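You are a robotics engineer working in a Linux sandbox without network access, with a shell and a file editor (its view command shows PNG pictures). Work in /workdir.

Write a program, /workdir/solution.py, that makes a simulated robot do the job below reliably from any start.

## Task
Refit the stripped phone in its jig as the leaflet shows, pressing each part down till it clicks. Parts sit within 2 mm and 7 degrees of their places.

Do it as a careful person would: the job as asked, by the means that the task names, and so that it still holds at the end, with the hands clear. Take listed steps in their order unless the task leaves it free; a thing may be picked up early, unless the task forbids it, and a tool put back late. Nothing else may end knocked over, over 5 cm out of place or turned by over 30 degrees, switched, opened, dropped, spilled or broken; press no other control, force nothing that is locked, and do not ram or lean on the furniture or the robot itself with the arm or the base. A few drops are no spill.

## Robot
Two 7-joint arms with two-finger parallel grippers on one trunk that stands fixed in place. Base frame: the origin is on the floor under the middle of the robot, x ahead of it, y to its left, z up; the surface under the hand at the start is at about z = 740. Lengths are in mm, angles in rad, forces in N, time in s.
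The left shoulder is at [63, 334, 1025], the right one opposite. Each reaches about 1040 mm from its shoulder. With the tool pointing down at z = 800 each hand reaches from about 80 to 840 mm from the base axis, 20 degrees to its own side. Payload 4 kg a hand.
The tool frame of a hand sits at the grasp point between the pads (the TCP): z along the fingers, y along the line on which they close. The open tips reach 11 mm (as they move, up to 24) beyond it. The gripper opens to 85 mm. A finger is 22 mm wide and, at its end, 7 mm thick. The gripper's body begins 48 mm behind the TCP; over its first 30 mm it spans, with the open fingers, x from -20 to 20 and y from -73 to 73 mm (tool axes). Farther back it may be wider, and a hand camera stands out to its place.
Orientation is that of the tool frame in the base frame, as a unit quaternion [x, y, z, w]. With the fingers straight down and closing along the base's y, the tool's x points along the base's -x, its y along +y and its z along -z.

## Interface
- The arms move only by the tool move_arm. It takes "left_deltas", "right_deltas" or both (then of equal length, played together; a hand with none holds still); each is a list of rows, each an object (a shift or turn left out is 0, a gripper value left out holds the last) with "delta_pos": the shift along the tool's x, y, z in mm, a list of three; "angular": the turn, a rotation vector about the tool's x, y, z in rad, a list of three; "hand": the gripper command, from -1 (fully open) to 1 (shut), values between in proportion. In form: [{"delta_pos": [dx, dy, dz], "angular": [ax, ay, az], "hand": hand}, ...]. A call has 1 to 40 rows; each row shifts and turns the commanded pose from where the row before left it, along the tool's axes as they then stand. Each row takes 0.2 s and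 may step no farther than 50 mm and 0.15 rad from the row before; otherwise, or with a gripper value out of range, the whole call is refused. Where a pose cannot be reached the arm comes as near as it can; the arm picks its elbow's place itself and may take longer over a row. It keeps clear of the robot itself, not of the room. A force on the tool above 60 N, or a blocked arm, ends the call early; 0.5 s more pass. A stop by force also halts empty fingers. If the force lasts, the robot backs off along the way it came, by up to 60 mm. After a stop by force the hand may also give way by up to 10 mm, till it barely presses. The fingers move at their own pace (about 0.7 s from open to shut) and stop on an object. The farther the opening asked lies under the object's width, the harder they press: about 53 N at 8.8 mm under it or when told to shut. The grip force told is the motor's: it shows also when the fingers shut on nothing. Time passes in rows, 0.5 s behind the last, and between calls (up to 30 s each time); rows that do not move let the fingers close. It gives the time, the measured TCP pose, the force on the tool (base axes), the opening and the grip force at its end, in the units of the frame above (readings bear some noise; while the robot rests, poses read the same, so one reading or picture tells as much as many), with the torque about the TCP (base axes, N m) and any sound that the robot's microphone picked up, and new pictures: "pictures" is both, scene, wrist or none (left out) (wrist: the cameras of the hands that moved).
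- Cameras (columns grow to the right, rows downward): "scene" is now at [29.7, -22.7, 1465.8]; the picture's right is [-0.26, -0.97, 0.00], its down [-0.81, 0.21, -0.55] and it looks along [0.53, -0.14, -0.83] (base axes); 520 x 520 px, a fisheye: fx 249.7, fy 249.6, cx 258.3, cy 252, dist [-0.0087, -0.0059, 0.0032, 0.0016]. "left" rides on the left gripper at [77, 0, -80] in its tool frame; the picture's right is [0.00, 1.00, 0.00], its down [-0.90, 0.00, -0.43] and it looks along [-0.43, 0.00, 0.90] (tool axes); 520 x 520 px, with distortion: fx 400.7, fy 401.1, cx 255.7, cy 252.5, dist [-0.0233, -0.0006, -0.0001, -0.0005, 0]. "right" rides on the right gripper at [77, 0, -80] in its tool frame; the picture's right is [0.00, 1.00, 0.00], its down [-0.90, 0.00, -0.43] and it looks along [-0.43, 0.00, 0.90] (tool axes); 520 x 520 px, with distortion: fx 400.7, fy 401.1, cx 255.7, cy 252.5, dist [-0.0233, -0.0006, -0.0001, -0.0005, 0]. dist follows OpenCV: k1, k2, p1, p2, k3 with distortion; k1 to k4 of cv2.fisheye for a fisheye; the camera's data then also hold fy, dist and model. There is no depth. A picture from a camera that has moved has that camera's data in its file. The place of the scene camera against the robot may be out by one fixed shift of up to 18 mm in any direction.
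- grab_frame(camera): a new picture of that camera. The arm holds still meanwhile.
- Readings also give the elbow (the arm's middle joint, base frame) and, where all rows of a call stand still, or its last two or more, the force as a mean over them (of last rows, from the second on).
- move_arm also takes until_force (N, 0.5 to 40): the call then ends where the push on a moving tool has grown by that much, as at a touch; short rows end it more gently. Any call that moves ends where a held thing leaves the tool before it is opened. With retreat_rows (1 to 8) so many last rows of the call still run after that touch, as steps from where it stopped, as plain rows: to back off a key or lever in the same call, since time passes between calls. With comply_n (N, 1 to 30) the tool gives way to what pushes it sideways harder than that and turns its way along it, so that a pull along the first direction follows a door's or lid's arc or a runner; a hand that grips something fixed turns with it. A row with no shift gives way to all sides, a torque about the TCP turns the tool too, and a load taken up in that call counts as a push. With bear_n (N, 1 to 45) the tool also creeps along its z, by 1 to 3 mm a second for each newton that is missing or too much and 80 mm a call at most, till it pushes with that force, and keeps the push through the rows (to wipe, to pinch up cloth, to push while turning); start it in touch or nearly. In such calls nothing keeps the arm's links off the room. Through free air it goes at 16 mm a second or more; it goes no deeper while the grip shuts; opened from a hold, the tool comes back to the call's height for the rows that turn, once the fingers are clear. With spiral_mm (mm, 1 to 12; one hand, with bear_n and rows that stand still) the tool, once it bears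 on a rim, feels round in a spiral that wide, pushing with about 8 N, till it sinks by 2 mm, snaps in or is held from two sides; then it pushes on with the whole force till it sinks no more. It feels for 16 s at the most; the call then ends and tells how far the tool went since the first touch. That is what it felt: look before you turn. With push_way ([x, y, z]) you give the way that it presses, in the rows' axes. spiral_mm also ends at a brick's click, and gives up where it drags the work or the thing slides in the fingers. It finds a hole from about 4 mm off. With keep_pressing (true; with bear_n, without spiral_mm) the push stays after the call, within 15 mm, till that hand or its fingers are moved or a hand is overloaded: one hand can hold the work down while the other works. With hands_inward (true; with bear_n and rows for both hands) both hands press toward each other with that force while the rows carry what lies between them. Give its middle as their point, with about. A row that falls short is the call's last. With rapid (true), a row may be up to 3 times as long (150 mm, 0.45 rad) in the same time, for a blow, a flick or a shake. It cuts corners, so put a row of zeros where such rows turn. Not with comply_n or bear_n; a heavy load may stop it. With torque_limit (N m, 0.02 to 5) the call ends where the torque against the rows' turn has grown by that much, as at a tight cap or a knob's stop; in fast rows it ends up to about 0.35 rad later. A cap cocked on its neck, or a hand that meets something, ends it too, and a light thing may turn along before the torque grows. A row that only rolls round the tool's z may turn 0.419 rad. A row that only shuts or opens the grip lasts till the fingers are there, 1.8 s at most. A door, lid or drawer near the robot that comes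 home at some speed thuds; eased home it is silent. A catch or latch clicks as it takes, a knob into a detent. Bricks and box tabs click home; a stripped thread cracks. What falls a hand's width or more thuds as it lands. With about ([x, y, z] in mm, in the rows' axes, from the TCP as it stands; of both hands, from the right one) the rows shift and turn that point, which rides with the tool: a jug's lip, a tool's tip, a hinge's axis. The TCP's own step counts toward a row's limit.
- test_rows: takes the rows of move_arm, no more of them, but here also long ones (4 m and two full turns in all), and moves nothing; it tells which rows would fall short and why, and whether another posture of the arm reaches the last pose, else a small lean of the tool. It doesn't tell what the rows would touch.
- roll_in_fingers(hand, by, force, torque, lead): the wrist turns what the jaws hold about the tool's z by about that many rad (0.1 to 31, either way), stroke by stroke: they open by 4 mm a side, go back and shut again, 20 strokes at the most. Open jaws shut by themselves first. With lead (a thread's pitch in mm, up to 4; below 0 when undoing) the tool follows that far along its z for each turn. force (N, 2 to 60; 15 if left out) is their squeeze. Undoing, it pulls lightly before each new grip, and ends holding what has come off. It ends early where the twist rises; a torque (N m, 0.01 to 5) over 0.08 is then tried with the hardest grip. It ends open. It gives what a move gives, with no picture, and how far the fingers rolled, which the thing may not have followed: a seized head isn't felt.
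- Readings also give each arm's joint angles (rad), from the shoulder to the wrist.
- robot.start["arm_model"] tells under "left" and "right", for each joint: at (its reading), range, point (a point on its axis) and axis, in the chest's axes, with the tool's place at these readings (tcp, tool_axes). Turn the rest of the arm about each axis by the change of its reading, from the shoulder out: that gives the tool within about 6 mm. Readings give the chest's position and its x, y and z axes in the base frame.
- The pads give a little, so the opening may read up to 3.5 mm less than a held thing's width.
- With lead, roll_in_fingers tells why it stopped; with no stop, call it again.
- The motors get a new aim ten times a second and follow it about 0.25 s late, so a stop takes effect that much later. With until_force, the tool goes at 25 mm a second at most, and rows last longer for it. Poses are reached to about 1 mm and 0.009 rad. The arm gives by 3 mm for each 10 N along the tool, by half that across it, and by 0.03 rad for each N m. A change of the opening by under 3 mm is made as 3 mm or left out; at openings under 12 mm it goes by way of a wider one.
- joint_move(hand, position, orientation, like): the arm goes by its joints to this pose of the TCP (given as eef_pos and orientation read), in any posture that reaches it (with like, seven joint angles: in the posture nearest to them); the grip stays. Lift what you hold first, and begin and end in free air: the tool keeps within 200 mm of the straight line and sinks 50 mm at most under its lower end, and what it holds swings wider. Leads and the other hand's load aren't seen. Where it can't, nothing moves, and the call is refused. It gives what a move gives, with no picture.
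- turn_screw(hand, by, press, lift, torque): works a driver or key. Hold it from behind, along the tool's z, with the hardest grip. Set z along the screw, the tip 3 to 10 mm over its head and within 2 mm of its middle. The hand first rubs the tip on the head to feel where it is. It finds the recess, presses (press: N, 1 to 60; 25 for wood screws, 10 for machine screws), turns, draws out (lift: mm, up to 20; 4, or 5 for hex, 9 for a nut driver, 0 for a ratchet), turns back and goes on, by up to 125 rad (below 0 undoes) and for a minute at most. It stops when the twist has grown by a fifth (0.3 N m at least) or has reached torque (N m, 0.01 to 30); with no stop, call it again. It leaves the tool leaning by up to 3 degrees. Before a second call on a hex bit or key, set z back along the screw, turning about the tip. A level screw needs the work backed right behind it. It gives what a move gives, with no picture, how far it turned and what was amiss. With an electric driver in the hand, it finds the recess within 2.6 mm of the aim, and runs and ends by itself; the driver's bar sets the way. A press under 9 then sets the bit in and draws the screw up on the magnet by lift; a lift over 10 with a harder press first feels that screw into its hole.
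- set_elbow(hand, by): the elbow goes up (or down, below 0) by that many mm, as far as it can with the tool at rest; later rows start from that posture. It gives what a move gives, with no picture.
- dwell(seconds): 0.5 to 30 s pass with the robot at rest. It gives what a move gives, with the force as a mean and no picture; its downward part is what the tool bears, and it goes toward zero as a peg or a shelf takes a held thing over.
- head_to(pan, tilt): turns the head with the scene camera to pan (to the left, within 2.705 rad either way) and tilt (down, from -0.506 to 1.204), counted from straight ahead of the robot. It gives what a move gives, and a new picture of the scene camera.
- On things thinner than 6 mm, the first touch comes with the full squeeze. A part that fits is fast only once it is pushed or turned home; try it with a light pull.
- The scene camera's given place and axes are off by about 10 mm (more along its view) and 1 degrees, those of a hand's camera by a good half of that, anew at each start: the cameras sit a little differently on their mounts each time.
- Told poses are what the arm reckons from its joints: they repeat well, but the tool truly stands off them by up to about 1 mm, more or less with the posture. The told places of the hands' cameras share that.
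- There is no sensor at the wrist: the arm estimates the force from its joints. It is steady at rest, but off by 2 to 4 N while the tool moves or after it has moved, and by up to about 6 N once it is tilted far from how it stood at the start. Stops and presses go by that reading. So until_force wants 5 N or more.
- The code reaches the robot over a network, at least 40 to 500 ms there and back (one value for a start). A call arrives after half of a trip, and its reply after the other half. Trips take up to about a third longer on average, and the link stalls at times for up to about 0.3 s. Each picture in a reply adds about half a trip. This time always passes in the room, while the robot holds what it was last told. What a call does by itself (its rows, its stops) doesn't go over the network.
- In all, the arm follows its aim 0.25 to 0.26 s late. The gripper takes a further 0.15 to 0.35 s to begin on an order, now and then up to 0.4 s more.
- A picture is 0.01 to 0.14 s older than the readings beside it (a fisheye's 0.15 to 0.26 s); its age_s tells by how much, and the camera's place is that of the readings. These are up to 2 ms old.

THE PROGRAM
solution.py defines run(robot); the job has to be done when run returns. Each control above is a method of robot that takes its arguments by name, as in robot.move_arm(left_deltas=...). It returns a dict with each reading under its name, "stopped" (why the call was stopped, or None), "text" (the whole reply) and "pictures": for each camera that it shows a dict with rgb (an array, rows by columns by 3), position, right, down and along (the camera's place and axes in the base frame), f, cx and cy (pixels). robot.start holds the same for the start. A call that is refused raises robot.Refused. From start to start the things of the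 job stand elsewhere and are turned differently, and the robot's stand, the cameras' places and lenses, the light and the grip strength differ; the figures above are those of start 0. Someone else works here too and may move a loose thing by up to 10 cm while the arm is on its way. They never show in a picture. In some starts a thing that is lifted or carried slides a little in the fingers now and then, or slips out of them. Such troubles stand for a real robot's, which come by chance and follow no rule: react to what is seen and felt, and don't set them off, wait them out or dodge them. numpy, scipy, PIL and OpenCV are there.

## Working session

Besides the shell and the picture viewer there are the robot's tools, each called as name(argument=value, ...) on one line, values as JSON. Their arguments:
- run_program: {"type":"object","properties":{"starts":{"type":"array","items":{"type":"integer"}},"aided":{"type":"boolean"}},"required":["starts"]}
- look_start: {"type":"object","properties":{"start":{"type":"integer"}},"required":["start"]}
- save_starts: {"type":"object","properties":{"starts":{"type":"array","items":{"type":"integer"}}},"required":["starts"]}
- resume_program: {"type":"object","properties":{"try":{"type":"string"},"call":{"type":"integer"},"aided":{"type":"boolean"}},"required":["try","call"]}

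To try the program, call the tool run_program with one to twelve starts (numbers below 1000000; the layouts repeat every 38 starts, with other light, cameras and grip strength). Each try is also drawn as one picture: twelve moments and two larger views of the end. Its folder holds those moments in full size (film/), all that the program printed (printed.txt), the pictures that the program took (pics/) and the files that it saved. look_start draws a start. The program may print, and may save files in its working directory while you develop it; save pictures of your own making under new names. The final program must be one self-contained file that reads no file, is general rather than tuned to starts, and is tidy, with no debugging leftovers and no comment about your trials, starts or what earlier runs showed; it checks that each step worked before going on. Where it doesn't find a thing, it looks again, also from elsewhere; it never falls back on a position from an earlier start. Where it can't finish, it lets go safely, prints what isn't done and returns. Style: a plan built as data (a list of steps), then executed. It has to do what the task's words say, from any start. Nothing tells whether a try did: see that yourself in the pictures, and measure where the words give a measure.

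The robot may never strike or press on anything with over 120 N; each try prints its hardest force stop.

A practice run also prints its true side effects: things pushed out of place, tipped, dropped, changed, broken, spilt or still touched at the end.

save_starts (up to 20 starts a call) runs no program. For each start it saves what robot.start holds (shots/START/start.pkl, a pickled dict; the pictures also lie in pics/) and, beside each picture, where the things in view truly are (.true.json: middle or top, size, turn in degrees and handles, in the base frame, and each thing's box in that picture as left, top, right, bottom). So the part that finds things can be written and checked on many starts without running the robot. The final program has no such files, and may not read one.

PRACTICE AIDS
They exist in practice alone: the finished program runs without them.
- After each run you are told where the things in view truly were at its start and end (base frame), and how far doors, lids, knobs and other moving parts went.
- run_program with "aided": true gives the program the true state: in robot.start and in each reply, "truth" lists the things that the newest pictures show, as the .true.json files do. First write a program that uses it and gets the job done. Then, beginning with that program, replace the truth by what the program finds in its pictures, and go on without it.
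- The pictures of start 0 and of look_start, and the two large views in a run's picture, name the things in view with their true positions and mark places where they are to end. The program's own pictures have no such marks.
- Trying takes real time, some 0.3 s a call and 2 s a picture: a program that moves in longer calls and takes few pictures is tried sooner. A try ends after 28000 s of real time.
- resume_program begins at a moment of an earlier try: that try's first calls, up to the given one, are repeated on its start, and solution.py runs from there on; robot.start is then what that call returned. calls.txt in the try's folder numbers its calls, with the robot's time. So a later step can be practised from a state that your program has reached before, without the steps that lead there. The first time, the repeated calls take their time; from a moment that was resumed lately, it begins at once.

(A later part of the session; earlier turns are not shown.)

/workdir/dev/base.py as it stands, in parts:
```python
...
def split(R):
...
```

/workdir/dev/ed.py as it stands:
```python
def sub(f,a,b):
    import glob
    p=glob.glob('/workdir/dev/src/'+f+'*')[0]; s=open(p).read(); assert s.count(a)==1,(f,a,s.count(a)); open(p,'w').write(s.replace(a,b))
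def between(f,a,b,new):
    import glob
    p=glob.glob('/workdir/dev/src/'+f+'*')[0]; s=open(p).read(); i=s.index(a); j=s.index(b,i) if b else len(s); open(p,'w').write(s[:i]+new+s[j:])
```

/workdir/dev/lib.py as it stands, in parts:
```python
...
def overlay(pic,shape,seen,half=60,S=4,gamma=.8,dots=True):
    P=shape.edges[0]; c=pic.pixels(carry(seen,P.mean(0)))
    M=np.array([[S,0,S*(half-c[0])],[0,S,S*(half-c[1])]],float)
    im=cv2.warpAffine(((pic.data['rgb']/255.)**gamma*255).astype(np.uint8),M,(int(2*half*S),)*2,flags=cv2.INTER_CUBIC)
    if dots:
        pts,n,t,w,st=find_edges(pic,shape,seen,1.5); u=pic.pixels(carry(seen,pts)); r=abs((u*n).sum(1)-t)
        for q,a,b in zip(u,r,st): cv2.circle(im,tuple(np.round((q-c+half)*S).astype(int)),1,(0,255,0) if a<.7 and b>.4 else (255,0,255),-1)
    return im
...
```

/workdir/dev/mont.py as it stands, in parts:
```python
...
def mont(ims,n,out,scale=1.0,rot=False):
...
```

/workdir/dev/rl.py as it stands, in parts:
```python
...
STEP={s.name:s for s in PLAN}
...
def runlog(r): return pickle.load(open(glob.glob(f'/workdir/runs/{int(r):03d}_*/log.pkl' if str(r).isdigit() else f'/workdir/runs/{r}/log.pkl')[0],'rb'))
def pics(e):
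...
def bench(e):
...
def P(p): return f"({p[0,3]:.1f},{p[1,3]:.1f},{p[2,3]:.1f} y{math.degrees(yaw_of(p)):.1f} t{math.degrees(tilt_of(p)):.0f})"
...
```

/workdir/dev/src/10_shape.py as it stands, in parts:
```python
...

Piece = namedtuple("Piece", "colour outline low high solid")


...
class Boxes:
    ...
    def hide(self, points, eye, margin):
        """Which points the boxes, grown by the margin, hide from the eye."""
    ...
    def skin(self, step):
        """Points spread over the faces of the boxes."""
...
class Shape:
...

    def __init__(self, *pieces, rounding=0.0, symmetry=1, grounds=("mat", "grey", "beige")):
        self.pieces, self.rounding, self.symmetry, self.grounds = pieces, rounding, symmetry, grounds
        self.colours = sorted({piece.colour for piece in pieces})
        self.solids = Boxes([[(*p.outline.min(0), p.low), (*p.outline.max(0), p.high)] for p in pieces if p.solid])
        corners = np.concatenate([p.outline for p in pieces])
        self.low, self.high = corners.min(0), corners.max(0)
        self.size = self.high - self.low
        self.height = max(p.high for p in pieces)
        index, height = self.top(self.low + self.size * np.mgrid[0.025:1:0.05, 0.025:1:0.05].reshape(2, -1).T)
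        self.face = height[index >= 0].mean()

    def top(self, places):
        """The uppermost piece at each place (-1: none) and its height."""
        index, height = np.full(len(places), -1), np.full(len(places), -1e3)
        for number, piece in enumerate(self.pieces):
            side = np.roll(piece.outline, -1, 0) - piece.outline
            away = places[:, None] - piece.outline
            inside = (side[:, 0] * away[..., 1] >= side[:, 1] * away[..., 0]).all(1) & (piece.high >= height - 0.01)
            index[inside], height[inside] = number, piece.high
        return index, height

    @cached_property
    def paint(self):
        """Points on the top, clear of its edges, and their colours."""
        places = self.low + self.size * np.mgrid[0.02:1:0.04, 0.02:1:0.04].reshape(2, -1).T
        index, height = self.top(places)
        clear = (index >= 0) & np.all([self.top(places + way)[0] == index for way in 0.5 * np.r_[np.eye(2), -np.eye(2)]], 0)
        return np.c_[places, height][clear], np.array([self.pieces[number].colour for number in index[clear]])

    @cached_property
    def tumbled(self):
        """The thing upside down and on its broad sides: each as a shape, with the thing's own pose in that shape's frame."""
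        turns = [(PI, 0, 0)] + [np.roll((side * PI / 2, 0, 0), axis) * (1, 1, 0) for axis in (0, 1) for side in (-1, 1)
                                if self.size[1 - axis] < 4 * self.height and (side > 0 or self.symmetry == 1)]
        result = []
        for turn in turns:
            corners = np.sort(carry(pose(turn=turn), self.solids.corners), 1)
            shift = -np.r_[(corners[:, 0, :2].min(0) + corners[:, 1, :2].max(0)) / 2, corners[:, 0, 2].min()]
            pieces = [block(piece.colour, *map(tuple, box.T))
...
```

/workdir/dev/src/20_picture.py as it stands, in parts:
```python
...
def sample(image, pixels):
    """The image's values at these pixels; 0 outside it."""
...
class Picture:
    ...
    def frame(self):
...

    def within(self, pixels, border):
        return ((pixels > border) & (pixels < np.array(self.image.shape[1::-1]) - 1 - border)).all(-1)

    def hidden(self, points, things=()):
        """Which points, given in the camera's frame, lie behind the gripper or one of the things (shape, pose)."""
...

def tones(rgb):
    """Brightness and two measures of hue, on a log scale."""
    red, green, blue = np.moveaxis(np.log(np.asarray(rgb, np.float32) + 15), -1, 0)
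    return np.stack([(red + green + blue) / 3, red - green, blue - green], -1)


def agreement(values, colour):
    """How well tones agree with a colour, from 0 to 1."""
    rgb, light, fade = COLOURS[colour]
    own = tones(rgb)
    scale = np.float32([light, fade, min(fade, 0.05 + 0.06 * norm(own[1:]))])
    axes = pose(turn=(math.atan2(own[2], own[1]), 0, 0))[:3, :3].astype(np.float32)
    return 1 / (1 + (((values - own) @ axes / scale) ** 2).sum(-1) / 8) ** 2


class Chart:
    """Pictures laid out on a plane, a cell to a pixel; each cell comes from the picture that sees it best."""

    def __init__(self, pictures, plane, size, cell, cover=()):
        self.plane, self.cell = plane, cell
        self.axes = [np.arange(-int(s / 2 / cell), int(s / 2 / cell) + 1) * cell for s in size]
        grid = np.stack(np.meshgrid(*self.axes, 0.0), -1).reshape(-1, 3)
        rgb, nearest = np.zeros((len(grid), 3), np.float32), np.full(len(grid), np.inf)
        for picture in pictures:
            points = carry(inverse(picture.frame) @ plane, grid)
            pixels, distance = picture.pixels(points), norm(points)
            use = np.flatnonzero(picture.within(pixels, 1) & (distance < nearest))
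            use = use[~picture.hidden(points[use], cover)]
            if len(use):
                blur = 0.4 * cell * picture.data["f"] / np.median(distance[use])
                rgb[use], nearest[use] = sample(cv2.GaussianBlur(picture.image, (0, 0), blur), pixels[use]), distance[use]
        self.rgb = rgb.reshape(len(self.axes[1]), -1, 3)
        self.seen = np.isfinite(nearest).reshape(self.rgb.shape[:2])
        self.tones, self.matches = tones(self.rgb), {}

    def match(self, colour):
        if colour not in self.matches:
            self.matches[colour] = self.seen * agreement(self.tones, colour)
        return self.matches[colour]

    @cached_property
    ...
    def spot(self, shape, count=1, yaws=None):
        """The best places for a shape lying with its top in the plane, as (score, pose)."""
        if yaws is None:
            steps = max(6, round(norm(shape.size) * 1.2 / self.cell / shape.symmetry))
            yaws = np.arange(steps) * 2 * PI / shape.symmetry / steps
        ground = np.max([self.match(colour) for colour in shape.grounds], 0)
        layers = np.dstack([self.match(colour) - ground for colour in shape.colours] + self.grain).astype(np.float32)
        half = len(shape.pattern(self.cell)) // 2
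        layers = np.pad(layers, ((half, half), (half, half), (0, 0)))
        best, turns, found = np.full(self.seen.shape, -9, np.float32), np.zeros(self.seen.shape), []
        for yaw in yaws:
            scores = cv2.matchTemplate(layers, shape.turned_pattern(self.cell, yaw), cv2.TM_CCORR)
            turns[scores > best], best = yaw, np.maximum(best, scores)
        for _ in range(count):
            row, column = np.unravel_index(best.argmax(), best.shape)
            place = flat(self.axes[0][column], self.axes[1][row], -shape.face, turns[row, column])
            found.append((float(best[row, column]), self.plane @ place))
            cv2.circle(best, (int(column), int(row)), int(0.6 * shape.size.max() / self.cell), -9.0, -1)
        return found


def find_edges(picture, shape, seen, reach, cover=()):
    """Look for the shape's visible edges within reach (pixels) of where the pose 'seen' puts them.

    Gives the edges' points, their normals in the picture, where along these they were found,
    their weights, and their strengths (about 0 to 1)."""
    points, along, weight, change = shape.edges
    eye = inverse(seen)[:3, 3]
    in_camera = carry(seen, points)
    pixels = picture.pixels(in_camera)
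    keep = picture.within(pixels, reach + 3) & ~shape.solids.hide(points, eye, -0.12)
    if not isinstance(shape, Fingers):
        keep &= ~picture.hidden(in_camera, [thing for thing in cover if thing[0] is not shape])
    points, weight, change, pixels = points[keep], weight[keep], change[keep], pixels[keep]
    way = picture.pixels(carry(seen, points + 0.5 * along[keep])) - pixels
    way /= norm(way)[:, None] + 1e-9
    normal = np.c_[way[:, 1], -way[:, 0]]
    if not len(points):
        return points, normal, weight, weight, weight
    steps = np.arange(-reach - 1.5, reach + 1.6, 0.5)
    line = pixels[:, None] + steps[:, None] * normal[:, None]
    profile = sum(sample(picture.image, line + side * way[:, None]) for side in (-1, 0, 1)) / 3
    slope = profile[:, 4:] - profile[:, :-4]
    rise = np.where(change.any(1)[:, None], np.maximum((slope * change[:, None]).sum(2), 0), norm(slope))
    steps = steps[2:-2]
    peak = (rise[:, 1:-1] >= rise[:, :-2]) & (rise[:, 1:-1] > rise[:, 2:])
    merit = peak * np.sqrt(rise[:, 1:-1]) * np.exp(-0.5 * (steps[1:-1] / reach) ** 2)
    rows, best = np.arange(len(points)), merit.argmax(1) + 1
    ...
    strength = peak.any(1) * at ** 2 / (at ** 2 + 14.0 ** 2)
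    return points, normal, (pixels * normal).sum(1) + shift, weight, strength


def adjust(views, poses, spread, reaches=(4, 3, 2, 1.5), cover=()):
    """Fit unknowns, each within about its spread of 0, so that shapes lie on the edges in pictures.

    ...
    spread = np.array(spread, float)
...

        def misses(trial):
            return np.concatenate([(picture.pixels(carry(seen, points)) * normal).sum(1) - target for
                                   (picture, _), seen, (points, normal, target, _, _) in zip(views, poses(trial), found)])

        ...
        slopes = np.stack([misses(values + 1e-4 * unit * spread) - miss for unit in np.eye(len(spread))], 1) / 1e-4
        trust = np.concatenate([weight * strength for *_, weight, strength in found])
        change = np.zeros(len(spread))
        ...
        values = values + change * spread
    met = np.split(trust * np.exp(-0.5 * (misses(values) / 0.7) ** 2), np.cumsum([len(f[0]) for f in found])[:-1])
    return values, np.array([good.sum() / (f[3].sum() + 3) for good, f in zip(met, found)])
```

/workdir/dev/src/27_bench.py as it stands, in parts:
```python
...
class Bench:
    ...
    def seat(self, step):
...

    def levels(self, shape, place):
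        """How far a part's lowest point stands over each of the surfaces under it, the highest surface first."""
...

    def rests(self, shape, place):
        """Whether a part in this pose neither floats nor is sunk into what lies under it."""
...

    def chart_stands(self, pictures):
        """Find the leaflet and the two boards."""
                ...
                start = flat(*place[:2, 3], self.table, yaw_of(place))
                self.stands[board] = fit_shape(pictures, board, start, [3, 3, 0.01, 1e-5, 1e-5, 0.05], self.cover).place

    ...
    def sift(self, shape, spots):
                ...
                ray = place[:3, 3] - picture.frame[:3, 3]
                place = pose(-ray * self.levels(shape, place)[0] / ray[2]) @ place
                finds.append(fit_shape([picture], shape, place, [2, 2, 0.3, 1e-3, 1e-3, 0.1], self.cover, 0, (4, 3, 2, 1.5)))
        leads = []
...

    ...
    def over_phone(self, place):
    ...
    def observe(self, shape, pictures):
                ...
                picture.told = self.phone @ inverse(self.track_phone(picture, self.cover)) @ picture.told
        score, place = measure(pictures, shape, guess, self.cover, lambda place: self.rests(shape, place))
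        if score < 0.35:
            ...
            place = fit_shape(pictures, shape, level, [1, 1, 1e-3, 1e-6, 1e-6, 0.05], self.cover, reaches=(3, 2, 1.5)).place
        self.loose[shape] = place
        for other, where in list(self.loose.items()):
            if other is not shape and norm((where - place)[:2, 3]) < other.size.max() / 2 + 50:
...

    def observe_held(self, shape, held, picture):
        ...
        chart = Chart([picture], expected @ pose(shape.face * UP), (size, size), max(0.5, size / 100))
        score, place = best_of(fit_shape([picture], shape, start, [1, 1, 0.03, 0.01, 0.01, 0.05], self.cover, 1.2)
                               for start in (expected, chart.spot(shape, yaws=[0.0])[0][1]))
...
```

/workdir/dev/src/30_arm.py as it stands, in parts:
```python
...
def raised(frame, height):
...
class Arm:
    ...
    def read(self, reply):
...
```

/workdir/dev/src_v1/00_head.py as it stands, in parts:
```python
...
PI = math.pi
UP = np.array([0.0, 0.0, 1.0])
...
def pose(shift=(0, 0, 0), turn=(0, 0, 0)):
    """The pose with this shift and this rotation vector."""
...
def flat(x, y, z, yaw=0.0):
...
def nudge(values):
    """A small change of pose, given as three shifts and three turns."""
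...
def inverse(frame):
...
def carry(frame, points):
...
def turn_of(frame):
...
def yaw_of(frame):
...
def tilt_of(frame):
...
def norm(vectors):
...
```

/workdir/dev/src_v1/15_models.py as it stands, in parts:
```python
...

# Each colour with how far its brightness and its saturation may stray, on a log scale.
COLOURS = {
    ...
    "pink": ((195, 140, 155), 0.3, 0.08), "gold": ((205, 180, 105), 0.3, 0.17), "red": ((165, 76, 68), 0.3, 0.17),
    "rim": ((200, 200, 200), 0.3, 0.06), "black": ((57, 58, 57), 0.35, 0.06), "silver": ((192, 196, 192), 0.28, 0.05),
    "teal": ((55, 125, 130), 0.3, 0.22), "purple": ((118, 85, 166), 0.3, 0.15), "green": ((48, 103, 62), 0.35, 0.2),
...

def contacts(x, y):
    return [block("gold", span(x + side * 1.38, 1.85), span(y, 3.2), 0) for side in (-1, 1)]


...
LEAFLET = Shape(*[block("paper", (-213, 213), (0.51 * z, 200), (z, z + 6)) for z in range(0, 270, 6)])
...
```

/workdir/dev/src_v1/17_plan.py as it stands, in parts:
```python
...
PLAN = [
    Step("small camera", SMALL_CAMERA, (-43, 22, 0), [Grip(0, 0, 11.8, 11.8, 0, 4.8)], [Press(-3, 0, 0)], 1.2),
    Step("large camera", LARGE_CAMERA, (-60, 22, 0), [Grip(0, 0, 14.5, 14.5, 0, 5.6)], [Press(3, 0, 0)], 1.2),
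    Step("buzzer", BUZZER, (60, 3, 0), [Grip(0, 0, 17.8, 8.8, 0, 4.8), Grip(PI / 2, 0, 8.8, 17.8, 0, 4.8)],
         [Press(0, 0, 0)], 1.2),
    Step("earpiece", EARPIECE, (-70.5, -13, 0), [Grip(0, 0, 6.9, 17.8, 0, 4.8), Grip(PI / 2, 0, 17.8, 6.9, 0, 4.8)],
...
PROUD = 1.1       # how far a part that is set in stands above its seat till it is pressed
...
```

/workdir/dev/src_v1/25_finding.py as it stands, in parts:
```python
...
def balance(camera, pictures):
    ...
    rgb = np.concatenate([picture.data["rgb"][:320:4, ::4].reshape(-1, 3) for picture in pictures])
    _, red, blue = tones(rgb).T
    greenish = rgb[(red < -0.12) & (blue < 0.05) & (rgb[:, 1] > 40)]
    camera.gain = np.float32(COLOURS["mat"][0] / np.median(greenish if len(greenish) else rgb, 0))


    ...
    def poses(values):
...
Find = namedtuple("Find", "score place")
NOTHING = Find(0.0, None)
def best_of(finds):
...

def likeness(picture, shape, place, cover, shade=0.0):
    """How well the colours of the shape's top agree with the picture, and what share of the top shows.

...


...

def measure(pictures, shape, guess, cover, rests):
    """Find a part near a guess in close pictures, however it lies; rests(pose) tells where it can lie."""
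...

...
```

View /tmp/a.png

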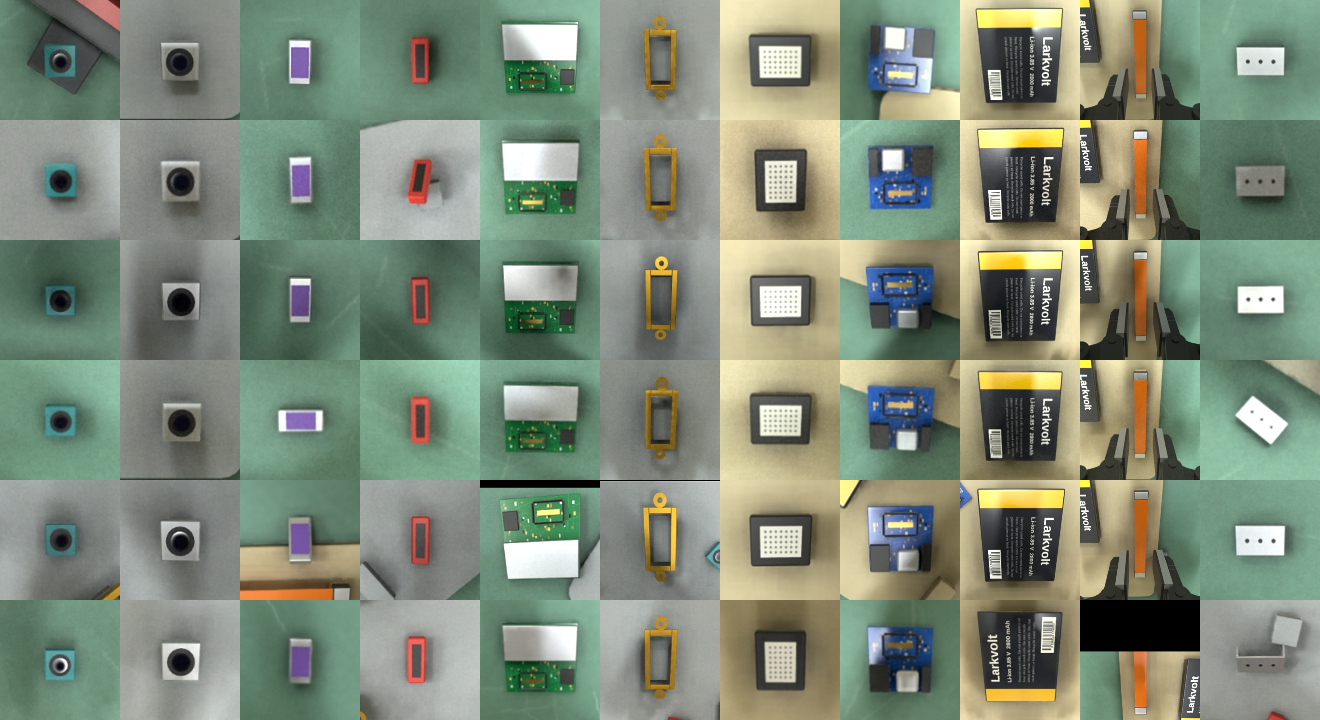

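```bash
cd /workdir; cp -r dev/src dev/src_v2; cat > /tmp/e.py <<'E'
exec(open('/workdir/dev/ed.py').read())
between('15','# Each colour with how far','def contacts','''# Each colour as it looks in full light, with the ranges of its brightness and of its saturation.
COLOURS = {
    "mat": ((100, 135, 115), (85, 145), (0.16, 0.23)), "grey": ((150, 150, 153), (105, 170), (0, 0.02)),
    "beige": ((186, 173, 130), (110, 190), (0.17, 0.28)), "paper": ((195, 198, 178), (150, 225), (0.05, 0.1)),
    "floor": ((115, 115, 118), (90, 170), (0, 0.02)), "tape": ((182, 182, 166), (150, 240), (0.04, 0.1)),
    "copper": ((175, 110, 65), (80, 170), (0.3, 0.6)), "pink": ((195, 140, 150), (120, 200), (0.15, 0.27)),
    "gold": ((200, 182, 105), (100, 230), (0.18, 0.6)), "red": ((165, 76, 68), (60, 150), (0.3, 1.0)),
    "black": ((56, 57, 59), (15, 85), (0, 0.05)), "silver": ((195, 195, 194), (115, 300), (0, 0.03)),
    "teal": ((55, 127, 127), (70, 170), (0.25, 0.6)), "purple": ((118, 85, 166), (85, 170), (0.22, 0.45)),
    "green": ((48, 103, 62), (45, 160), (0.3, 0.7)), "blue": ((58, 85, 135), (55, 210), (0.25, 0.8)),
    "yellow": ((200, 162, 58), (85, 235), (0.45, 1.05)), "orange": ((215, 122, 52), (90, 190), (0.42, 1.05)),
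}


''')
s=open('/workdir/dev/src/15_models.py').read().replace('"rim"','"silver"'); open('/workdir/dev/src/15_models.py','w').write(s)
between('20','def tones(rgb)','class Chart','''def tones(rgb):
    """Brightness on a log scale, and a vector whose direction is the hue and whose length is the saturation."""
    red, green, blue = np.moveaxis(np.asarray(rgb, np.float32), -1, 0)
    light = (red + green + blue) / 3 + 10
    return np.stack([np.log(light), (red - green) / 2 ** 0.5 / light, (red + green - 2 * blue) / 6 ** 0.5 / light], -1)


def agreement(values, colour, shade=0.0):
    """How well tones, taken in a shade that deep, agree with a colour: from 0 to 1."""
    rgb, lights, saturations = COLOURS[colour]
    hue = tones(rgb)[1:] / norm(tones(rgb)[1:])
    light, along, across = values[..., 0] + shade, values[..., 1:] @ hue, values[..., 1] * hue[1] - values[..., 2] * hue[0]
    usual = np.clip(along, *saturations)
    misses = ((light - np.clip(light, *np.log(np.add(lights, 10)).tolist())) / 0.13) ** 2
    misses += ((along - usual) ** 2 + across ** 2) / (0.03 + 0.1 * usual + 1.5 * np.exp(-light)) ** 2
    return 1 / (1 + misses / 8) ** 2


''')
sub('20','''        self.tones, self.matches = tones(self.rgb), {}

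    def match(self, colour):
        if colour not in self.matches:
            self.matches[colour] = self.seen * agreement(self.tones, colour)
        return self.matches[colour]
''','''        self.tones, self.matches, self.grounds = tones(self.rgb), {}, {}
        self.shade = max(SHADES, key=lambda shade: sum(agreement(self.tones[::4, ::4], colour, shade).sum() for colour in GROUNDS))

    def match(self, colour):
        if colour not in self.matches:
            self.matches[colour] = self.seen * agreement(self.tones, colour, self.shade)
        return self.matches[colour]

    def ground(self, colour):
        """The match with a colour, where much of it lies around."""
        if colour not in self.grounds:
            around, seen = (cv2.blur(np.float32(layer), (int(60 / self.cell) | 1,) * 2) for layer in (self.match(colour), self.seen))
            self.grounds[colour] = self.match(colour) * np.clip(around / (seen + 1e-3) / 0.15 - 0.7, 0, 1)
        return self.grounds[colour]
''')
sub('20','np.max([self.match(colour) for colour in shape.grounds], 0)','np.max([self.ground(colour) for colour in shape.grounds], 0)')
sub('10','grounds=("mat", "grey", "beige")','grounds=GROUNDS')
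sub('10','Piece = namedtuple("Piece", "colour outline low high solid")','Piece = namedtuple("Piece", "colour outline low high solid")\nGROUNDS = ("mat", "grey", "beige")     # the colours that parts lie on')
sub('20','def tones(rgb)','SHADES = (0.0, 0.2, 0.4, 0.6)     # how much darker things may look, on a log scale\n\n\ndef tones(rgb)')
sub('25','''    _, red, blue = tones(rgb).T
    greenish = rgb[(red < -0.12) & (blue < 0.05) & (rgb[:, 1] > 40)]''','''    red, green, blue = rgb.T + 15.0
    greenish = rgb[(red < 0.89 * green) & (blue < 1.05 * green) & (green > 55)]''')
between('10','    @cached_property\n    def paint','    @cached_property\n    def tumbled','''    @cached_property
    def paint(self):
        """Points on the top, their colours, and how far they lie from the nearest edge."""
        places = self.low + self.size * np.mgrid[0.02:1:0.04, 0.02:1:0.04].reshape(2, -1).T
        index, height = self.top(places)
        room = norm(places[:, None] - self.edges[0][:, :2]).min(1)
        clear = (index >= 0) & (room > 0.5)
        return np.c_[places, height][clear], np.array([self.pieces[number].colour for number in index[clear]]), room[clear]

''')
between('25','def likeness','def measure','''def blend(shares, weights):
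    """A mean that any poor share pulls down."""
    return math.exp(np.average(np.log(np.add(shares, 0.03)), weights=np.add(weights, 1e-9))) - 0.03


def likeness(picture, shape, place, cover):
    """How well the colours of the shape's top agree with the picture, and what share of the top shows."""
    points, colours, room = shape.paint
    seen = inverse(picture.frame) @ place
    pixels = picture.pixels(carry(seen, points))
    shown = picture.within(pixels, 2) & ~shape.solids.hide(points, inverse(seen)[:3, 3], -0.1)
    shown &= ~picture.hidden(carry(seen, points), [thing for thing in cover if thing[0] is not shape])
    values = tones(sample(picture.image, pixels))
    sharp = shown * np.minimum(1, room / (3 * picture.grain_at(seen))) ** 2
    areas = {colour: sharp * (colours == colour) + 1e-9 for colour in shape.colours}
    scores = [blend([min(1, np.average(agreement(values, colour, shade), weights=area) / 0.8) for colour, area in areas.items()],
                    [area.sum() ** 0.5 for area in areas.values()]) for shade in SHADES]
    return max(scores) * shown.any(), shown.mean()


def fit_shape(pictures, shape, start, spread, cover, reaches=(7, 5, 3.5, 2.5, 2)):
    """Fit a shape to pictures from a rough pose, and score the fit from 0 to 1."""
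    frames = [inverse(picture.frame) for picture in pictures]
    values, shares = adjust([(picture, shape) for picture in pictures],
                            lambda values: [frame @ start @ nudge(values) for frame in frames], spread, reaches, cover)
    place = start @ nudge(values)
    colour, shown = np.array([likeness(picture, shape, place, cover) for picture in pictures]).T
    edges = (shares * shown).sum() / (shown.sum() + 1e-9)
    return Find(edges * colour.max() ** 0.5 * min(1.0, shown.max() + 0.3), place)


''')
sub('20','''    def within(self''','''    def grain_at(self, seen):
        """How large a pixel is at a pose given in the camera's frame."""
        return norm(seen[:3, 3]) / self.data["f"]

    def within(self''')
between('20','    met = np.split(',None,'''    shares = []
    for (picture, _), seen, (points, normal, target, weight, strength, marked) in zip(views, poses(values), found):
        miss = (picture.pixels(carry(seen, points)) * normal).sum(1) - target
        met = weight * strength * np.exp(-0.5 * miss ** 2 / (0.6 ** 2 + (0.25 / picture.grain_at(seen)) ** 2))
        kinds = [marked, ~marked]
        shares.append(blend([met[kind].sum() / (weight[kind].sum() + 2) for kind in kinds], [weight[kind].sum() for kind in kinds]))
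    return values, np.array(shares)
''')
sub('20','''    their weights, and their strengths (about 0 to 1)."""''','''    their weights, their strengths (about 0 to 1), and whether they lie between two known colours."""''')
sub('20','return points, normal, weight, weight, weight','return points, normal, weight, weight, weight, change.any(1)')
sub('20','+ shift, weight, strength','+ shift, weight, strength, change.any(1)')
sub('20','(points, normal, target, _, _) in zip','(points, normal, target, *_) in zip')
sub('20','for *_, weight, strength in found','for *_, weight, strength, _ in found')
sub('27',', self.cover, 0, (4, 3, 2, 1.5)))',', self.cover, (4, 3, 2, 1.5)))')
sub('27',', self.cover, 1.2)',', self.cover)')
E
python3 /tmp/e.py; sed -i 's/pts,n,t,w,st=find_edges/pts,n,t,w,st,_=find_edges/' dev/lib.py
cat > dev/t_close.py <<'E'
exec(open('/workdir/dev/rl.py').read())
from multiprocessing import Pool
D=pickle.load(open('/workdir/dev/trues.pkl','rb'))
def work(r):
    L=runlog(r); out=[]
    for i,p in D[r].items():
        e=L[i]; P_=pics(e); b=bench(e); sh=STEP[e['name']].shape; g=b.loose[sh]; t0=time.time()
        f=measure(P_,sh,g,b.cover,lambda q:b.rests(sh,q)); dt=time.time()-t0
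        if f.place is None: out.append((r,i,e['name'],0,99,99,0,dt,0)); continue
        o=inverse(p)@f.place; err=norm(carry(o,(0,0,sh.height/2))-(0,0,sh.height/2)); ang=min(norm(turn_of(o@flat(0,0,0,k*2*PI/sh.symmetry))) for k in range(sh.symmetry))
        out.append((r,i,e['name'],f.score,err,math.degrees(ang),max(likeness(q,sh,f.place,b.cover)[0] for q in P_),dt,math.degrees(tilt_of(p))))
    return out
if __name__=='__main__':
    cv2.setNumThreads(1); R=sum(Pool(2).map(work,[r for r in D if len(sys.argv)<2 or any(a in r for a in sys.argv[1:])],1),[])
    for st in PLAN:
        A=np.array([x[3:] for x in R if x[2]==st.name]); print(f'{st.name:15s}',len(A),'score',np.percentile(A[:,0],[0,10,50,100]),'colour',np.percentile(A[:,3],[0,10,50]),'err',np.percentile(A[:,1],[50,100]),'t',A[:,4].mean().round(1))
    for x in R:
        if x[3]<0.55 or x[4]>1.2 or x[5]>3: print(*x[:3],np.array(x[3:]))
E
time python3 dev/t_close.py
```

```text
small camera    17 score [0.   0.57 0.68 0.75] colour [0.   0.98 1.  ] err [ 0.24 99.  ] t 0.3
large camera    17 score [0.   0.44 0.72 0.87] colour [0.   0.81 0.97] err [ 0.22 99.  ] t 0.7
buzzer          14 score [0.35 0.65 0.7  0.79] colour [0.25 1.   1.  ] err [0.77 6.92] t 0.7
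earpiece        14 score [0.58 0.61 0.79 0.83] colour [0.83 0.86 0.97] err [0.41 2.01] t 0.4
main board      14 score [0.58 0.64 0.67 0.76] colour [0.93 0.98 1.  ] err [0.06 1.29] t 4.6
camera clamp    15 score [0.67 0.71 0.78 0.85] colour [1. 1. 1.] err [0.1  0.34] t 0.3
speaker         14 score [0.64 0.69 0.77 0.84] colour [0.93 1.   1.  ] err [0.16 1.69] t 0.4
charging board  14 score [0.49 0.62 0.64 0.73] colour [0.9 1.  1. ] err [0.25 2.05] t 10.7
battery         14 score [0.72 0.72 0.79 0.85] colour [0.94 0.96 1.  ] err [0.08 0.75] t 3.3
ribbon          14 score [0.64 0.67 0.71 0.76] colour [0.94 0.95 0.95] err [0.2  1.13] t 0.3
plug guard      14 score [0.6  0.8  0.84 0.9 ] colour [0.99 0.99 1.  ] err [0.09 0.76] t 0.5
028_start110 7 small camera [0.75 1.85 0.45 1.   0.15 0.  ]
028_start110 9 earpiece [0.81 1.7  0.02 1.   0.23 0.  ]
028_start110 10 plug guard [ 0.6   0.76  4.42  1.    3.85 44.04]
028_start92 7 small camera [ 0.56  0.18  3.92  0.99  1.55 18.56]
028_start95 5 charging board [ 0.62  1.33  1.24  1.   20.49 16.94]
028_start77 7 buzzer [0.7  2.73 0.09 1.   0.23 0.  ]
028_start81 2 charging board [ 0.64  0.87  3.88  1.   20.47 16.41]
028_start81 7 buzzer [0.7  1.66 0.8  1.   0.22 0.  ]
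028_start81 8 large camera [0.45 0.05 0.4  0.81 1.77 0.  ]
028_start82 3 charging board [ 0.49  0.23  0.03  0.9  19.79  0.  ]
028_start82 8 main board [0.64 1.29 0.02 1.   1.11 0.  ]
028_start80 6 earpiece [0.81 1.3  0.06 1.   0.22 0.  ]
028_start78 8 large camera [0.72 0.61 5.47 0.94 1.62 0.  ]
028_start78 10 earpiece [ 0.58  0.64 10.47  0.83  3.14 49.8 ]
028_start99 5 buzzer [  0.35   6.92  90.     0.25   3.83 180.  ]
028_start99 7 large camera [0.66 0.62 4.09 0.98 1.66 0.  ]
028_start99 9 earpiece [0.78 1.7  0.46 0.96 0.22 0.  ]
028_start93 2 buzzer [ 0.64  3.56 31.    1.    0.23 31.  ]
028_start90 1 speaker [0.71 1.69 0.04 1.   0.38 0.  ]
028_start90 3 buzzer [0.79 0.42 6.81 1.   2.84 0.  ]
022_start36 12 earpiece [0.61 2.01 0.14 0.9  0.22 0.  ]
022_start36 24 charging board [ 0.67  2.05  9.53  1.   18.56  0.  ]
023_start28 1 small camera [0.57 1.54 0.3  1.   0.15 0.  ]
023_start28 3 small camera [ 0.   99.   99.    0.    2.12  0.  ]
023_start28 8 small camera [0.69 1.36 0.15 1.   0.14 0.  ]
023_start28 10 large camera [ 0.   99.   99.    0.    2.56  0.  ]
023_start28 11 large camera [  0.44   3.82 157.43   0.8    2.42  67.82]
real	2m49.546s
user	5m14.478s
sys	0m0.234s
```

```bash
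cd /workdir; cat > /tmp/e.py <<'E'
exec(open('/workdir/dev/ed.py').read())
between('25','def measure',None,'''def measure(pictures, shape, guess, cover, floors, rests):
    """Find a part near a guess in close pictures: flat on one of the floors if that fits, else however it may lie."""
    middle = carry(guess, (0, 0, shape.height / 2))
    size, cell = shape.size.max() + 50, max(0.6, shape.size.max() / 45)

    def starts(model, leans, heights):
        spots = []
        for lean, height, picture in product(leans, heights, pictures):
            plane = pose((*middle[:2], height), (*lean, 0)) @ pose(UP * (model.face - model.height / 2))
            spots += Chart([picture], plane, (size, size), cell).spot(model)
        return [place for _, place in sorted(spots, key=lambda spot: -spot[0])[:8]]

    def fit(model, places, rise, lean, doubt, own=np.eye(4)):
        finds = [fit_shape(pictures, model, place, [2, 2, rise, lean, lean, 0.1], cover) for place in places]
        return best_of(Find(score - doubt, place @ own) for score, place in finds
                       if rests(place @ own) and (lean < 0.01 or norm(place[2, :2] * model.size) > 2.5))

    def lying(model, doubt, own=np.eye(4)):
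        places = starts(model, [(0, 0)], floors + model.height / 2)
        places += [flat(*middle[:2], floor, yaw_of(guess)) for floor in floors]
        return fit(model, places, 1e-3, 1e-4, doubt, own)

    best = lying(shape, 0)
    askew = fit(shape, [guess] + [best.place] * (best is not NOTHING), 4, 0.15, 0.05)
    if best.score < 0.55 or askew.score > best.score - 0.02:
        leans = [tilt * np.array([math.cos(way), math.sin(way)]) for tilt in (0.3, 0.7) for way in np.arange(8) * PI / 4]
        best = best_of([best, askew, fit(shape, starts(shape, leans, middle[2:]), 4, 0.15, 0.05),
                        fit(shape, starts(shape, [(0, 0)], middle[2] + np.array([-5, 5])), 4, 1e-4, 0.08)])
    if best.score < 0.45:
        best = best_of([best] + [lying(model, 0.15, own) for model, own in shape.tumbled])
    return best
''')
between('27','    def levels','    def chart_stands','''    def underlay(self, shape, place):
        """Points of a part, and the height of the surface under each."""
        points = carry(place, shape.solids.skin(4))
        heights = np.full(len(points), self.table)
        for support, frame in self.supports + [(step.shape, self.seat(step)) for step in self.fitted]:
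            if support is not LEAFLET:
                heights = np.maximum(heights, frame[2, 3] + support.top(carry(inverse(frame), points)[:, :2])[1])
        return points, heights

    def floors(self, shape, place):
        """The heights at which a part may lie flat about there, the highest last."""
        heights, counts = np.unique(self.underlay(shape, place)[1], return_counts=True)
        floors = np.sort(heights[np.argsort(-counts)[:3]])
        seats = [self.seat(step) for step in PLAN if step.shape is shape]
        return np.array([seats[0][2, 3] + PROUD]) if norm((seats[0] - place)[:2, 3]) < 5 else floors

    def rests(self, shape, place):
        """Whether a part in this pose neither floats nor is sunk into what lies under it."""
        points, heights = self.underlay(shape, place)
        gaps = points[:, 2] - heights
        return gaps.min() < 4 and np.quantile(gaps, 0.15) > -2.5

''')
sub('27','''ray * self.levels(shape, place)[0] / ray[2]) @ place''','''ray * (place[2, 3] - self.floors(shape, place)[-1]) / ray[2]) @ place''')
between('27','        score, place = measure(','        self.loose[shape] = place\n','''        score, place = measure(pictures, shape, guess, self.cover, self.floors(shape, guess), lambda place: self.rests(shape, place))
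        if score < 0.35:
            return False
''')
E
python3 /tmp/e.py; sed -i 's/measure(P_,sh,g,b.cover,lambda/measure(P_,sh,g,b.cover,b.floors(sh,g),lambda/' dev/t_close.py; time python3 dev/t_close.py
```

```text
small camera    17 score [0.49 0.55 0.64 0.73] colour [0.92 0.98 1.  ] err [0.91 1.78] t 0.4
large camera    17 score [0.16 0.4  0.62 0.81] colour [0.65 0.75 0.97] err [0.87 6.61] t 1.1
buzzer          14 score [0.45 0.59 0.66 0.74] colour [0. 1. 1.] err [0.82 1.94] t 0.6
earpiece        14 score [0.53 0.62 0.79 0.83] colour [0.83 0.87 0.98] err [0.47 2.04] t 0.5
main board      14 score [0.56 0.57 0.62 0.76] colour [0.92 0.98 1.  ] err [0.83 2.57] t 5.4
camera clamp    15 score [0.64 0.67 0.77 0.81] colour [1. 1. 1.] err [0.65 1.66] t 0.6
speaker         14 score [0.62 0.64 0.74 0.82] colour [0.93 1.   1.  ] err [0.73 2.08] t 0.7
charging board  14 score [0.46 0.56 0.6  0.71] colour [0.89 1.   1.  ] err [0.9  2.05] t 11.7
battery         14 score [0.55 0.58 0.65 0.74] colour [0.94 0.96 1.  ] err [0.77 1.65] t 3.6
ribbon          14 score [0.6  0.61 0.68 0.75] colour [0.93 0.95 0.96] err [0.64 2.36] t 0.8
plug guard      14 score [0.55 0.7  0.79 0.89] colour [0.99 0.99 1.  ] err [0.73 1.52] t 0.5
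028_start110 3 ribbon [0.68 1.21 0.02 1.   0.55 0.  ]
028_start110 4 battery [0.58 1.65 0.09 1.   1.4  0.01]
028_start110 7 small camera [0.7  1.52 0.01 1.   0.16 0.  ]
028_start110 9 earpiece [0.8  1.74 0.22 1.   0.24 0.  ]
028_start110 10 plug guard [ 0.55  0.76  4.42  1.    3.66 44.04]
028_start92 2 ribbon [0.61 2.36 0.03 0.96 0.6  0.01]
028_start92 4 charging board [0.55 1.55 0.41 1.   1.24 0.  ]
028_start92 6 plug guard [0.69 1.52 0.05 0.99 0.3  0.  ]
028_start92 7 small camera [ 0.51  0.18  3.92  0.99  1.6  18.56]
028_start92 8 buzzer [0.69 1.4  0.78 1.   0.26 0.  ]
028_start92 9 earpiece [0.62 1.47 0.94 0.96 0.25 0.  ]
028_start92 10 large camera [0.52 1.07 0.03 0.97 2.04 0.  ]
028_start92 11 camera clamp [0.69 1.6  0.06 1.   0.57 0.  ]
028_start95 5 charging board [ 0.57  1.33  1.24  1.   21.41 16.94]
028_start95 8 large camera [0.59 1.25 1.43 1.   0.33 0.  ]
028_start77 6 small camera [0.64 1.78 1.41 1.   0.29 0.  ]
028_start77 10 main board [0.58 1.81 0.12 1.   1.29 0.01]
028_start81 2 charging board [ 0.59  0.87  3.88  1.   23.12 16.41]
028_start81 4 battery [0.55 1.27 0.55 0.94 1.46 0.02]
028_start81 8 large camera [0.43 0.55 0.49 0.81 3.54 0.  ]
028_start82 1 speaker [0.62 1.55 0.23 1.   0.77 0.  ]
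028_start82 3 charging board [ 0.46  0.92  0.14  0.89 21.27  0.  ]
028_start82 6 buzzer [0.67 1.51 0.05 1.   0.27 0.  ]
028_start82 8 main board [0.57 2.57 0.07 1.   1.19 0.  ]
028_start82 9 camera clamp [0.77 1.3  0.01 1.   0.58 0.  ]
028_start91 3 ribbon [0.73 1.95 2.85 1.   3.99 0.  ]
028_start91 4 charging board [0.6  1.23 0.   1.   1.27 0.  ]
028_start91 5 battery [0.62 1.61 0.11 1.   1.44 0.01]
028_start78 3 battery [0.58 1.36 0.03 1.   1.48 0.03]
028_start78 10 earpiece [ 0.53  0.64 10.47  0.83  3.48 49.8 ]
028_start99 4 battery [0.63 1.39 0.01 0.98 1.44 0.  ]
028_start99 5 buzzer [  0.45   0.78   0.17   0.     4.04 180.  ]
028_start99 9 earpiece [0.73 2.04 0.23 0.95 0.25 0.  ]
028_start99 10 camera clamp [0.64 1.66 0.04 1.   0.56 0.  ]
028_start99 11 main board [0.57 1.43 0.07 1.   1.18 0.  ]
028_start93 2 buzzer [ 0.57  1.94 31.    1.    0.48 31.  ]
028_start90 1 speaker [0.69 2.08 0.16 1.   0.79 0.  ]
028_start90 2 ribbon [0.6  1.55 0.07 0.93 0.61 0.01]
028_start90 3 buzzer [0.65 1.83 0.11 1.   0.27 0.  ]
028_start90 6 main board [0.6  1.71 0.05 1.   1.21 0.  ]
028_start90 7 earpiece [0.8  1.6  0.04 0.92 0.26 0.  ]
028_start90 8 small camera [0.66 1.47 0.05 1.   0.16 0.  ]
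022_start36 24 charging board [ 0.62  2.05  9.53  1.   21.67  0.  ]
023_start28 1 small camera [0.49 1.7  0.04 1.   1.61 0.  ]
023_start28 3 small camera [0.62 1.52 0.46 0.92 0.18 0.  ]
023_start28 8 small camera [0.64 1.56 0.18 1.   0.17 0.  ]
023_start28 9 large camera [0.6  1.52 0.68 1.   0.35 0.  ]
023_start28 10 large camera [ 0.34  2.97 29.75  0.65  4.51 62.89]
023_start28 11 large camera [ 0.16  6.61 45.95  0.66  4.41 67.82]
real	3m6.104s
user	6m6.965s
sys	0m0.343s
```

```bash
cd /workdir; cat > /tmp/e.py <<'E'
exec(open('/workdir/dev/ed.py').read())
between('25','def measure',None,'''def measure(pictures, shape, guess, cover, doubt):
    """Find a part near a guess in close pictures, however it lies; doubt(pose) is taken off the score of a pose."""
    middle, spreads = carry(guess, (0, 0, shape.height / 2)), {False: [2, 2, 4, 1e-4, 1e-4, 0.1], True: [2, 2, 4, 0.15, 0.15, 0.1]}

    def starts(model, leans, rises, reach):
        spots = []
        for lean, rise, picture in product(leans, rises, pictures):
            plane = pose(middle + rise * UP, (*lean, 0)) @ pose(UP * (model.face - model.height / 2))
            spots += Chart([picture], plane, [shape.size.max() + 2 * reach] * 2, max(0.7, shape.size.max() / 25)).spot(model)
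        return [place for _, place in sorted(spots, key=lambda spot: -spot[0])[:max(3, len(spots) // 4)]]

    def fit(model, places, askew, own=np.eye(4)):
        finds = [fit_shape(pictures, model, place, spreads[askew], cover) for place in places]
        return best_of(Find(score - doubt(place @ own), place @ own) for score, place in finds)

    level = [flat(*(middle - UP * shape.height / 2), yaw_of(guess))]
    best = fit(shape, level + starts(shape, [(0, 0)], (-5, 0, 5), 25), False)
    if best.score > 0.4:
        middle, level = carry(best.place, (0, 0, shape.height / 2)), [best.place]
    leans = [tilt * np.array([math.cos(way), math.sin(way)]) for tilt in (0.35, 0.75) for way in np.arange(8) * PI / 4]
    best = best_of([best, fit(shape, level + [guess] + starts(shape, leans, (0,), 14), True)])
    if best.score < 0.5:
        best = best_of([best] + [fit(model, starts(model, [(0, 0)], (0,), 14), False, own) for model, own in shape.tumbled])
    return best
''')
between('27','    def underlay','    def chart_stands','''    def underlay(self, shape, place, others=()):
        """Points of a part, and the height of the surface under each."""
        points = carry(place, shape.solids.skin(4))
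        heights = np.full(len(points), self.table)
        for support, frame in self.supports + [(step.shape, self.seat(step)) for step in self.fitted] + list(others):
            if support is not LEAFLET and norm((frame - place)[:2, 3]) < 250:
                heights = np.maximum(heights, frame[2, 3] + support.top(carry(inverse(frame), points)[:, :2])[1])
        return points, heights

    def gap(self, shape, place):
        """How far a part stands over the surface that it seems to lie on."""
        points, heights = self.underlay(shape, place)
        return min(np.unique(points[:, 2].min() - heights), key=abs)

    def doubt(self, shape, place):
        """How much speaks against a part lying so: it may be sunk in, float, be overturned or lean on nothing."""
        points, heights = self.underlay(shape, place)
        gaps = points[:, 2] - heights
        if np.quantile(gaps, 0.15) < -3 or gaps.min() > 9:
            return 1.0
        slant = np.sort(abs(place[2, :3]))[1]
        if slant < 1e-3:
            return 0.08 * (gaps.min() > 2.7) + 0.12 * (tilt_of(place) > 1)
        others = [thing for thing in self.loose.items() if thing[0] is not shape]
        props = np.ptp([self.underlay(shape, pose((x, y, 0)) @ place, others)[1] for x, y in product((-2, 2), repeat=2)])
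        return 1.0 if norm(place[2, :2] * shape.size) < 2.5 else 0.03 if props > 1 else 0.15

''')
sub('27','''ray * (place[2, 3] - self.floors(shape, place)[-1]) / ray[2]) @ place''','''ray * (place[2, 3] - self.underlay(shape, place)[1].max()) / ray[2]) @ place''')
between('27','        score, place = measure(','        self.loose[shape] = place\n','''        score, place = measure(pictures, shape, guess, self.cover, lambda place: self.doubt(shape, place))
        if score < 0.35:
            return False
        gap = self.gap(shape, place)
        if tilt_of(place) < 0.01 and abs(gap) < 2.7 and not self.over_phone(place):
            place = fit_shape(pictures, shape, raised(place, -0.7 * gap), [1, 1, 1e-3, 1e-6, 1e-6, 0.05], self.cover, (4, 3, 2)).place
''')
E
python3 /tmp/e.py; sed -i 's/b.floors(sh,g),lambda q:b.rests(sh,q)/lambda q:b.doubt(sh,q)/; s/x\[3\]<0.55 or x\[4\]>1.2/x[3]<0.55 or x[4]>2/' dev/t_close.py; time python3 dev/t_close.py
```

```text
small camera    17 score [-0.56  0.56  0.68  0.75] colour [0.93 0.98 1.  ] err [ 0.36 15.96] t 1.0
large camera    17 score [0.21 0.37 0.71 0.87] colour [0.64 0.78 0.97] err [ 0.21 12.01] t 1.4
buzzer          14 score [0.25 0.67 0.7  0.75] colour [0.32 1.   1.  ] err [0.54 2.8 ] t 2.0
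earpiece        14 score [0.55 0.63 0.79 0.83] colour [0.83 0.87 0.97] err [0.32 2.48] t 1.9
main board      14 score [0.58 0.63 0.66 0.76] colour [0.93 0.98 1.  ] err [0.06 1.29] t 5.1
camera clamp    15 score [0.67 0.71 0.78 0.85] colour [1. 1. 1.] err [0.1  0.35] t 1.3
speaker         14 score [0.64 0.69 0.77 0.84] colour [0.93 1.   1.  ] err [0.16 1.6 ] t 2.1
charging board  14 score [0.49 0.58 0.62 0.73] colour [0.9 1.  1. ] err [0.23 1.71] t 5.4
battery         14 score [0.72 0.72 0.79 0.85] colour [0.94 0.96 1.  ] err [0.1  0.74] t 3.5
ribbon          14 score [0.64 0.67 0.72 0.76] colour [0.94 0.95 0.95] err [0.32 1.99] t 1.5
plug guard      14 score [0.57 0.8  0.84 0.9 ] colour [0.99 0.99 1.  ] err [0.12 0.76] t 2.0
028_start110 10 plug guard [ 0.57  0.76  4.26  1.    1.92 44.04]
028_start92 7 small camera [ 0.53  0.37  3.4   0.99  1.05 18.56]
028_start77 7 buzzer [0.7  2.8  0.1  1.   1.96 0.  ]
028_start81 2 charging board [ 0.61  0.86  3.8   1.    5.33 16.41]
028_start81 8 large camera [0.45 0.05 0.39 0.81 1.76 0.  ]
028_start82 3 charging board [0.49 0.19 0.04 0.9  5.77 0.  ]
028_start78 10 earpiece [ 0.55  0.5  10.74  0.83  1.81 49.8 ]
028_start99 5 buzzer [  0.25   1.56  90.     0.32   2.42 180.  ]
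028_start93 2 buzzer [ 0.69  0.18  3.94  1.    1.95 31.  ]
022_start36 12 earpiece [ 0.65  2.48 33.31  0.91  1.81  0.  ]
023_start28 3 small camera [-0.56 15.96 90.    0.93  1.34  0.  ]
023_start28 10 large camera [ 0.21 12.01 42.46  0.64  1.68 62.89]
023_start28 11 large camera [ 0.26  3.5  68.71  0.73  1.63 67.82]
real	3m37.514s
user	6m29.340s
sys	0m0.223s
```

```bash
cd /workdir; cat > dev/v_close.py <<'E'
exec(open('/workdir/dev/rl.py').read())
D=pickle.load(open('/workdir/dev/trues.pkl','rb')); ims=[]
for a in sys.argv[1:]:
    r,i=a.split(':'); i=int(i); e=runlog(r)[i]; P_=pics(e); b=bench(e); sh=STEP[e['name']].shape; g=b.loose[sh]
    f=measure(P_,sh,g,b.cover,lambda q:b.doubt(sh,q)); p=D.get(r,{}).get(i)
    print(a,e['name'],'guess',P(g),'found',round(f.score,2),P(f.place),'doubt',b.doubt(sh,f.place),*(('true',P(p),b.doubt(sh,p)) if p is not None else ()))
    for q in P_:
        h=max(50,(sh.size.max()/2+10)/q.grain_at(inverse(q.frame)@f.place))
        ims.append(overlay(q,sh,inverse(q.frame)@f.place,h,110/h))
mont(ims,6,'/tmp/a.png')
E
python3 dev/v_close.py 028_start99:5 022_start36:12 023_start28:3 028_start81:8 028_start82:3 028_start78:10
```

```text
028_start99:5 buzzer guess (737.4,-194.2,740.8 y68.7 t0) found 0.25 (736.2,-193.6,743.9 y67.6 t90) doubt 0.12 true (738.0,-195.0,744.9 y-113.0 t180) 0.12
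022_start36:12 earpiece guess (613.3,66.3,761.1 y-90.0 t0) found 0.65 (612.9,67.8,763.5 y90.0 t33) doubt 0.03 true (612.7,65.5,760.8 y89.9 t0) 0.0
023_start28:3 small camera guess (647.1,38.1,775.2 y-90.3 t0) found -0.56 (647.7,48.9,777.4 y-0.4 t90) doubt 1.0 true (648.9,38.1,761.1 y89.7 t0) 0.0
028_start81:8 large camera guess (712.8,184.7,752.4 y2.3 t0) found 0.45 (713.2,185.5,751.9 y3.3 t0) doubt 0.0 true (713.2,185.5,751.9 y-87.1 t0) 0.0
028_start82:3 charging board guess (619.0,-305.7,745.9 y-131.5 t0) found 0.49 (618.3,-305.5,744.8 y-131.4 t0) doubt 0.0 true (618.3,-305.5,745.0 y-131.4 t0) 0.0
028_start78:10 earpiece guess (670.0,287.0,751.5 y76.0 t0) found 0.55 (668.5,287.1,752.5 y71.0 t47) doubt 0.03 true (668.2,286.4,752.2 y79.2 t50) 0.03
```

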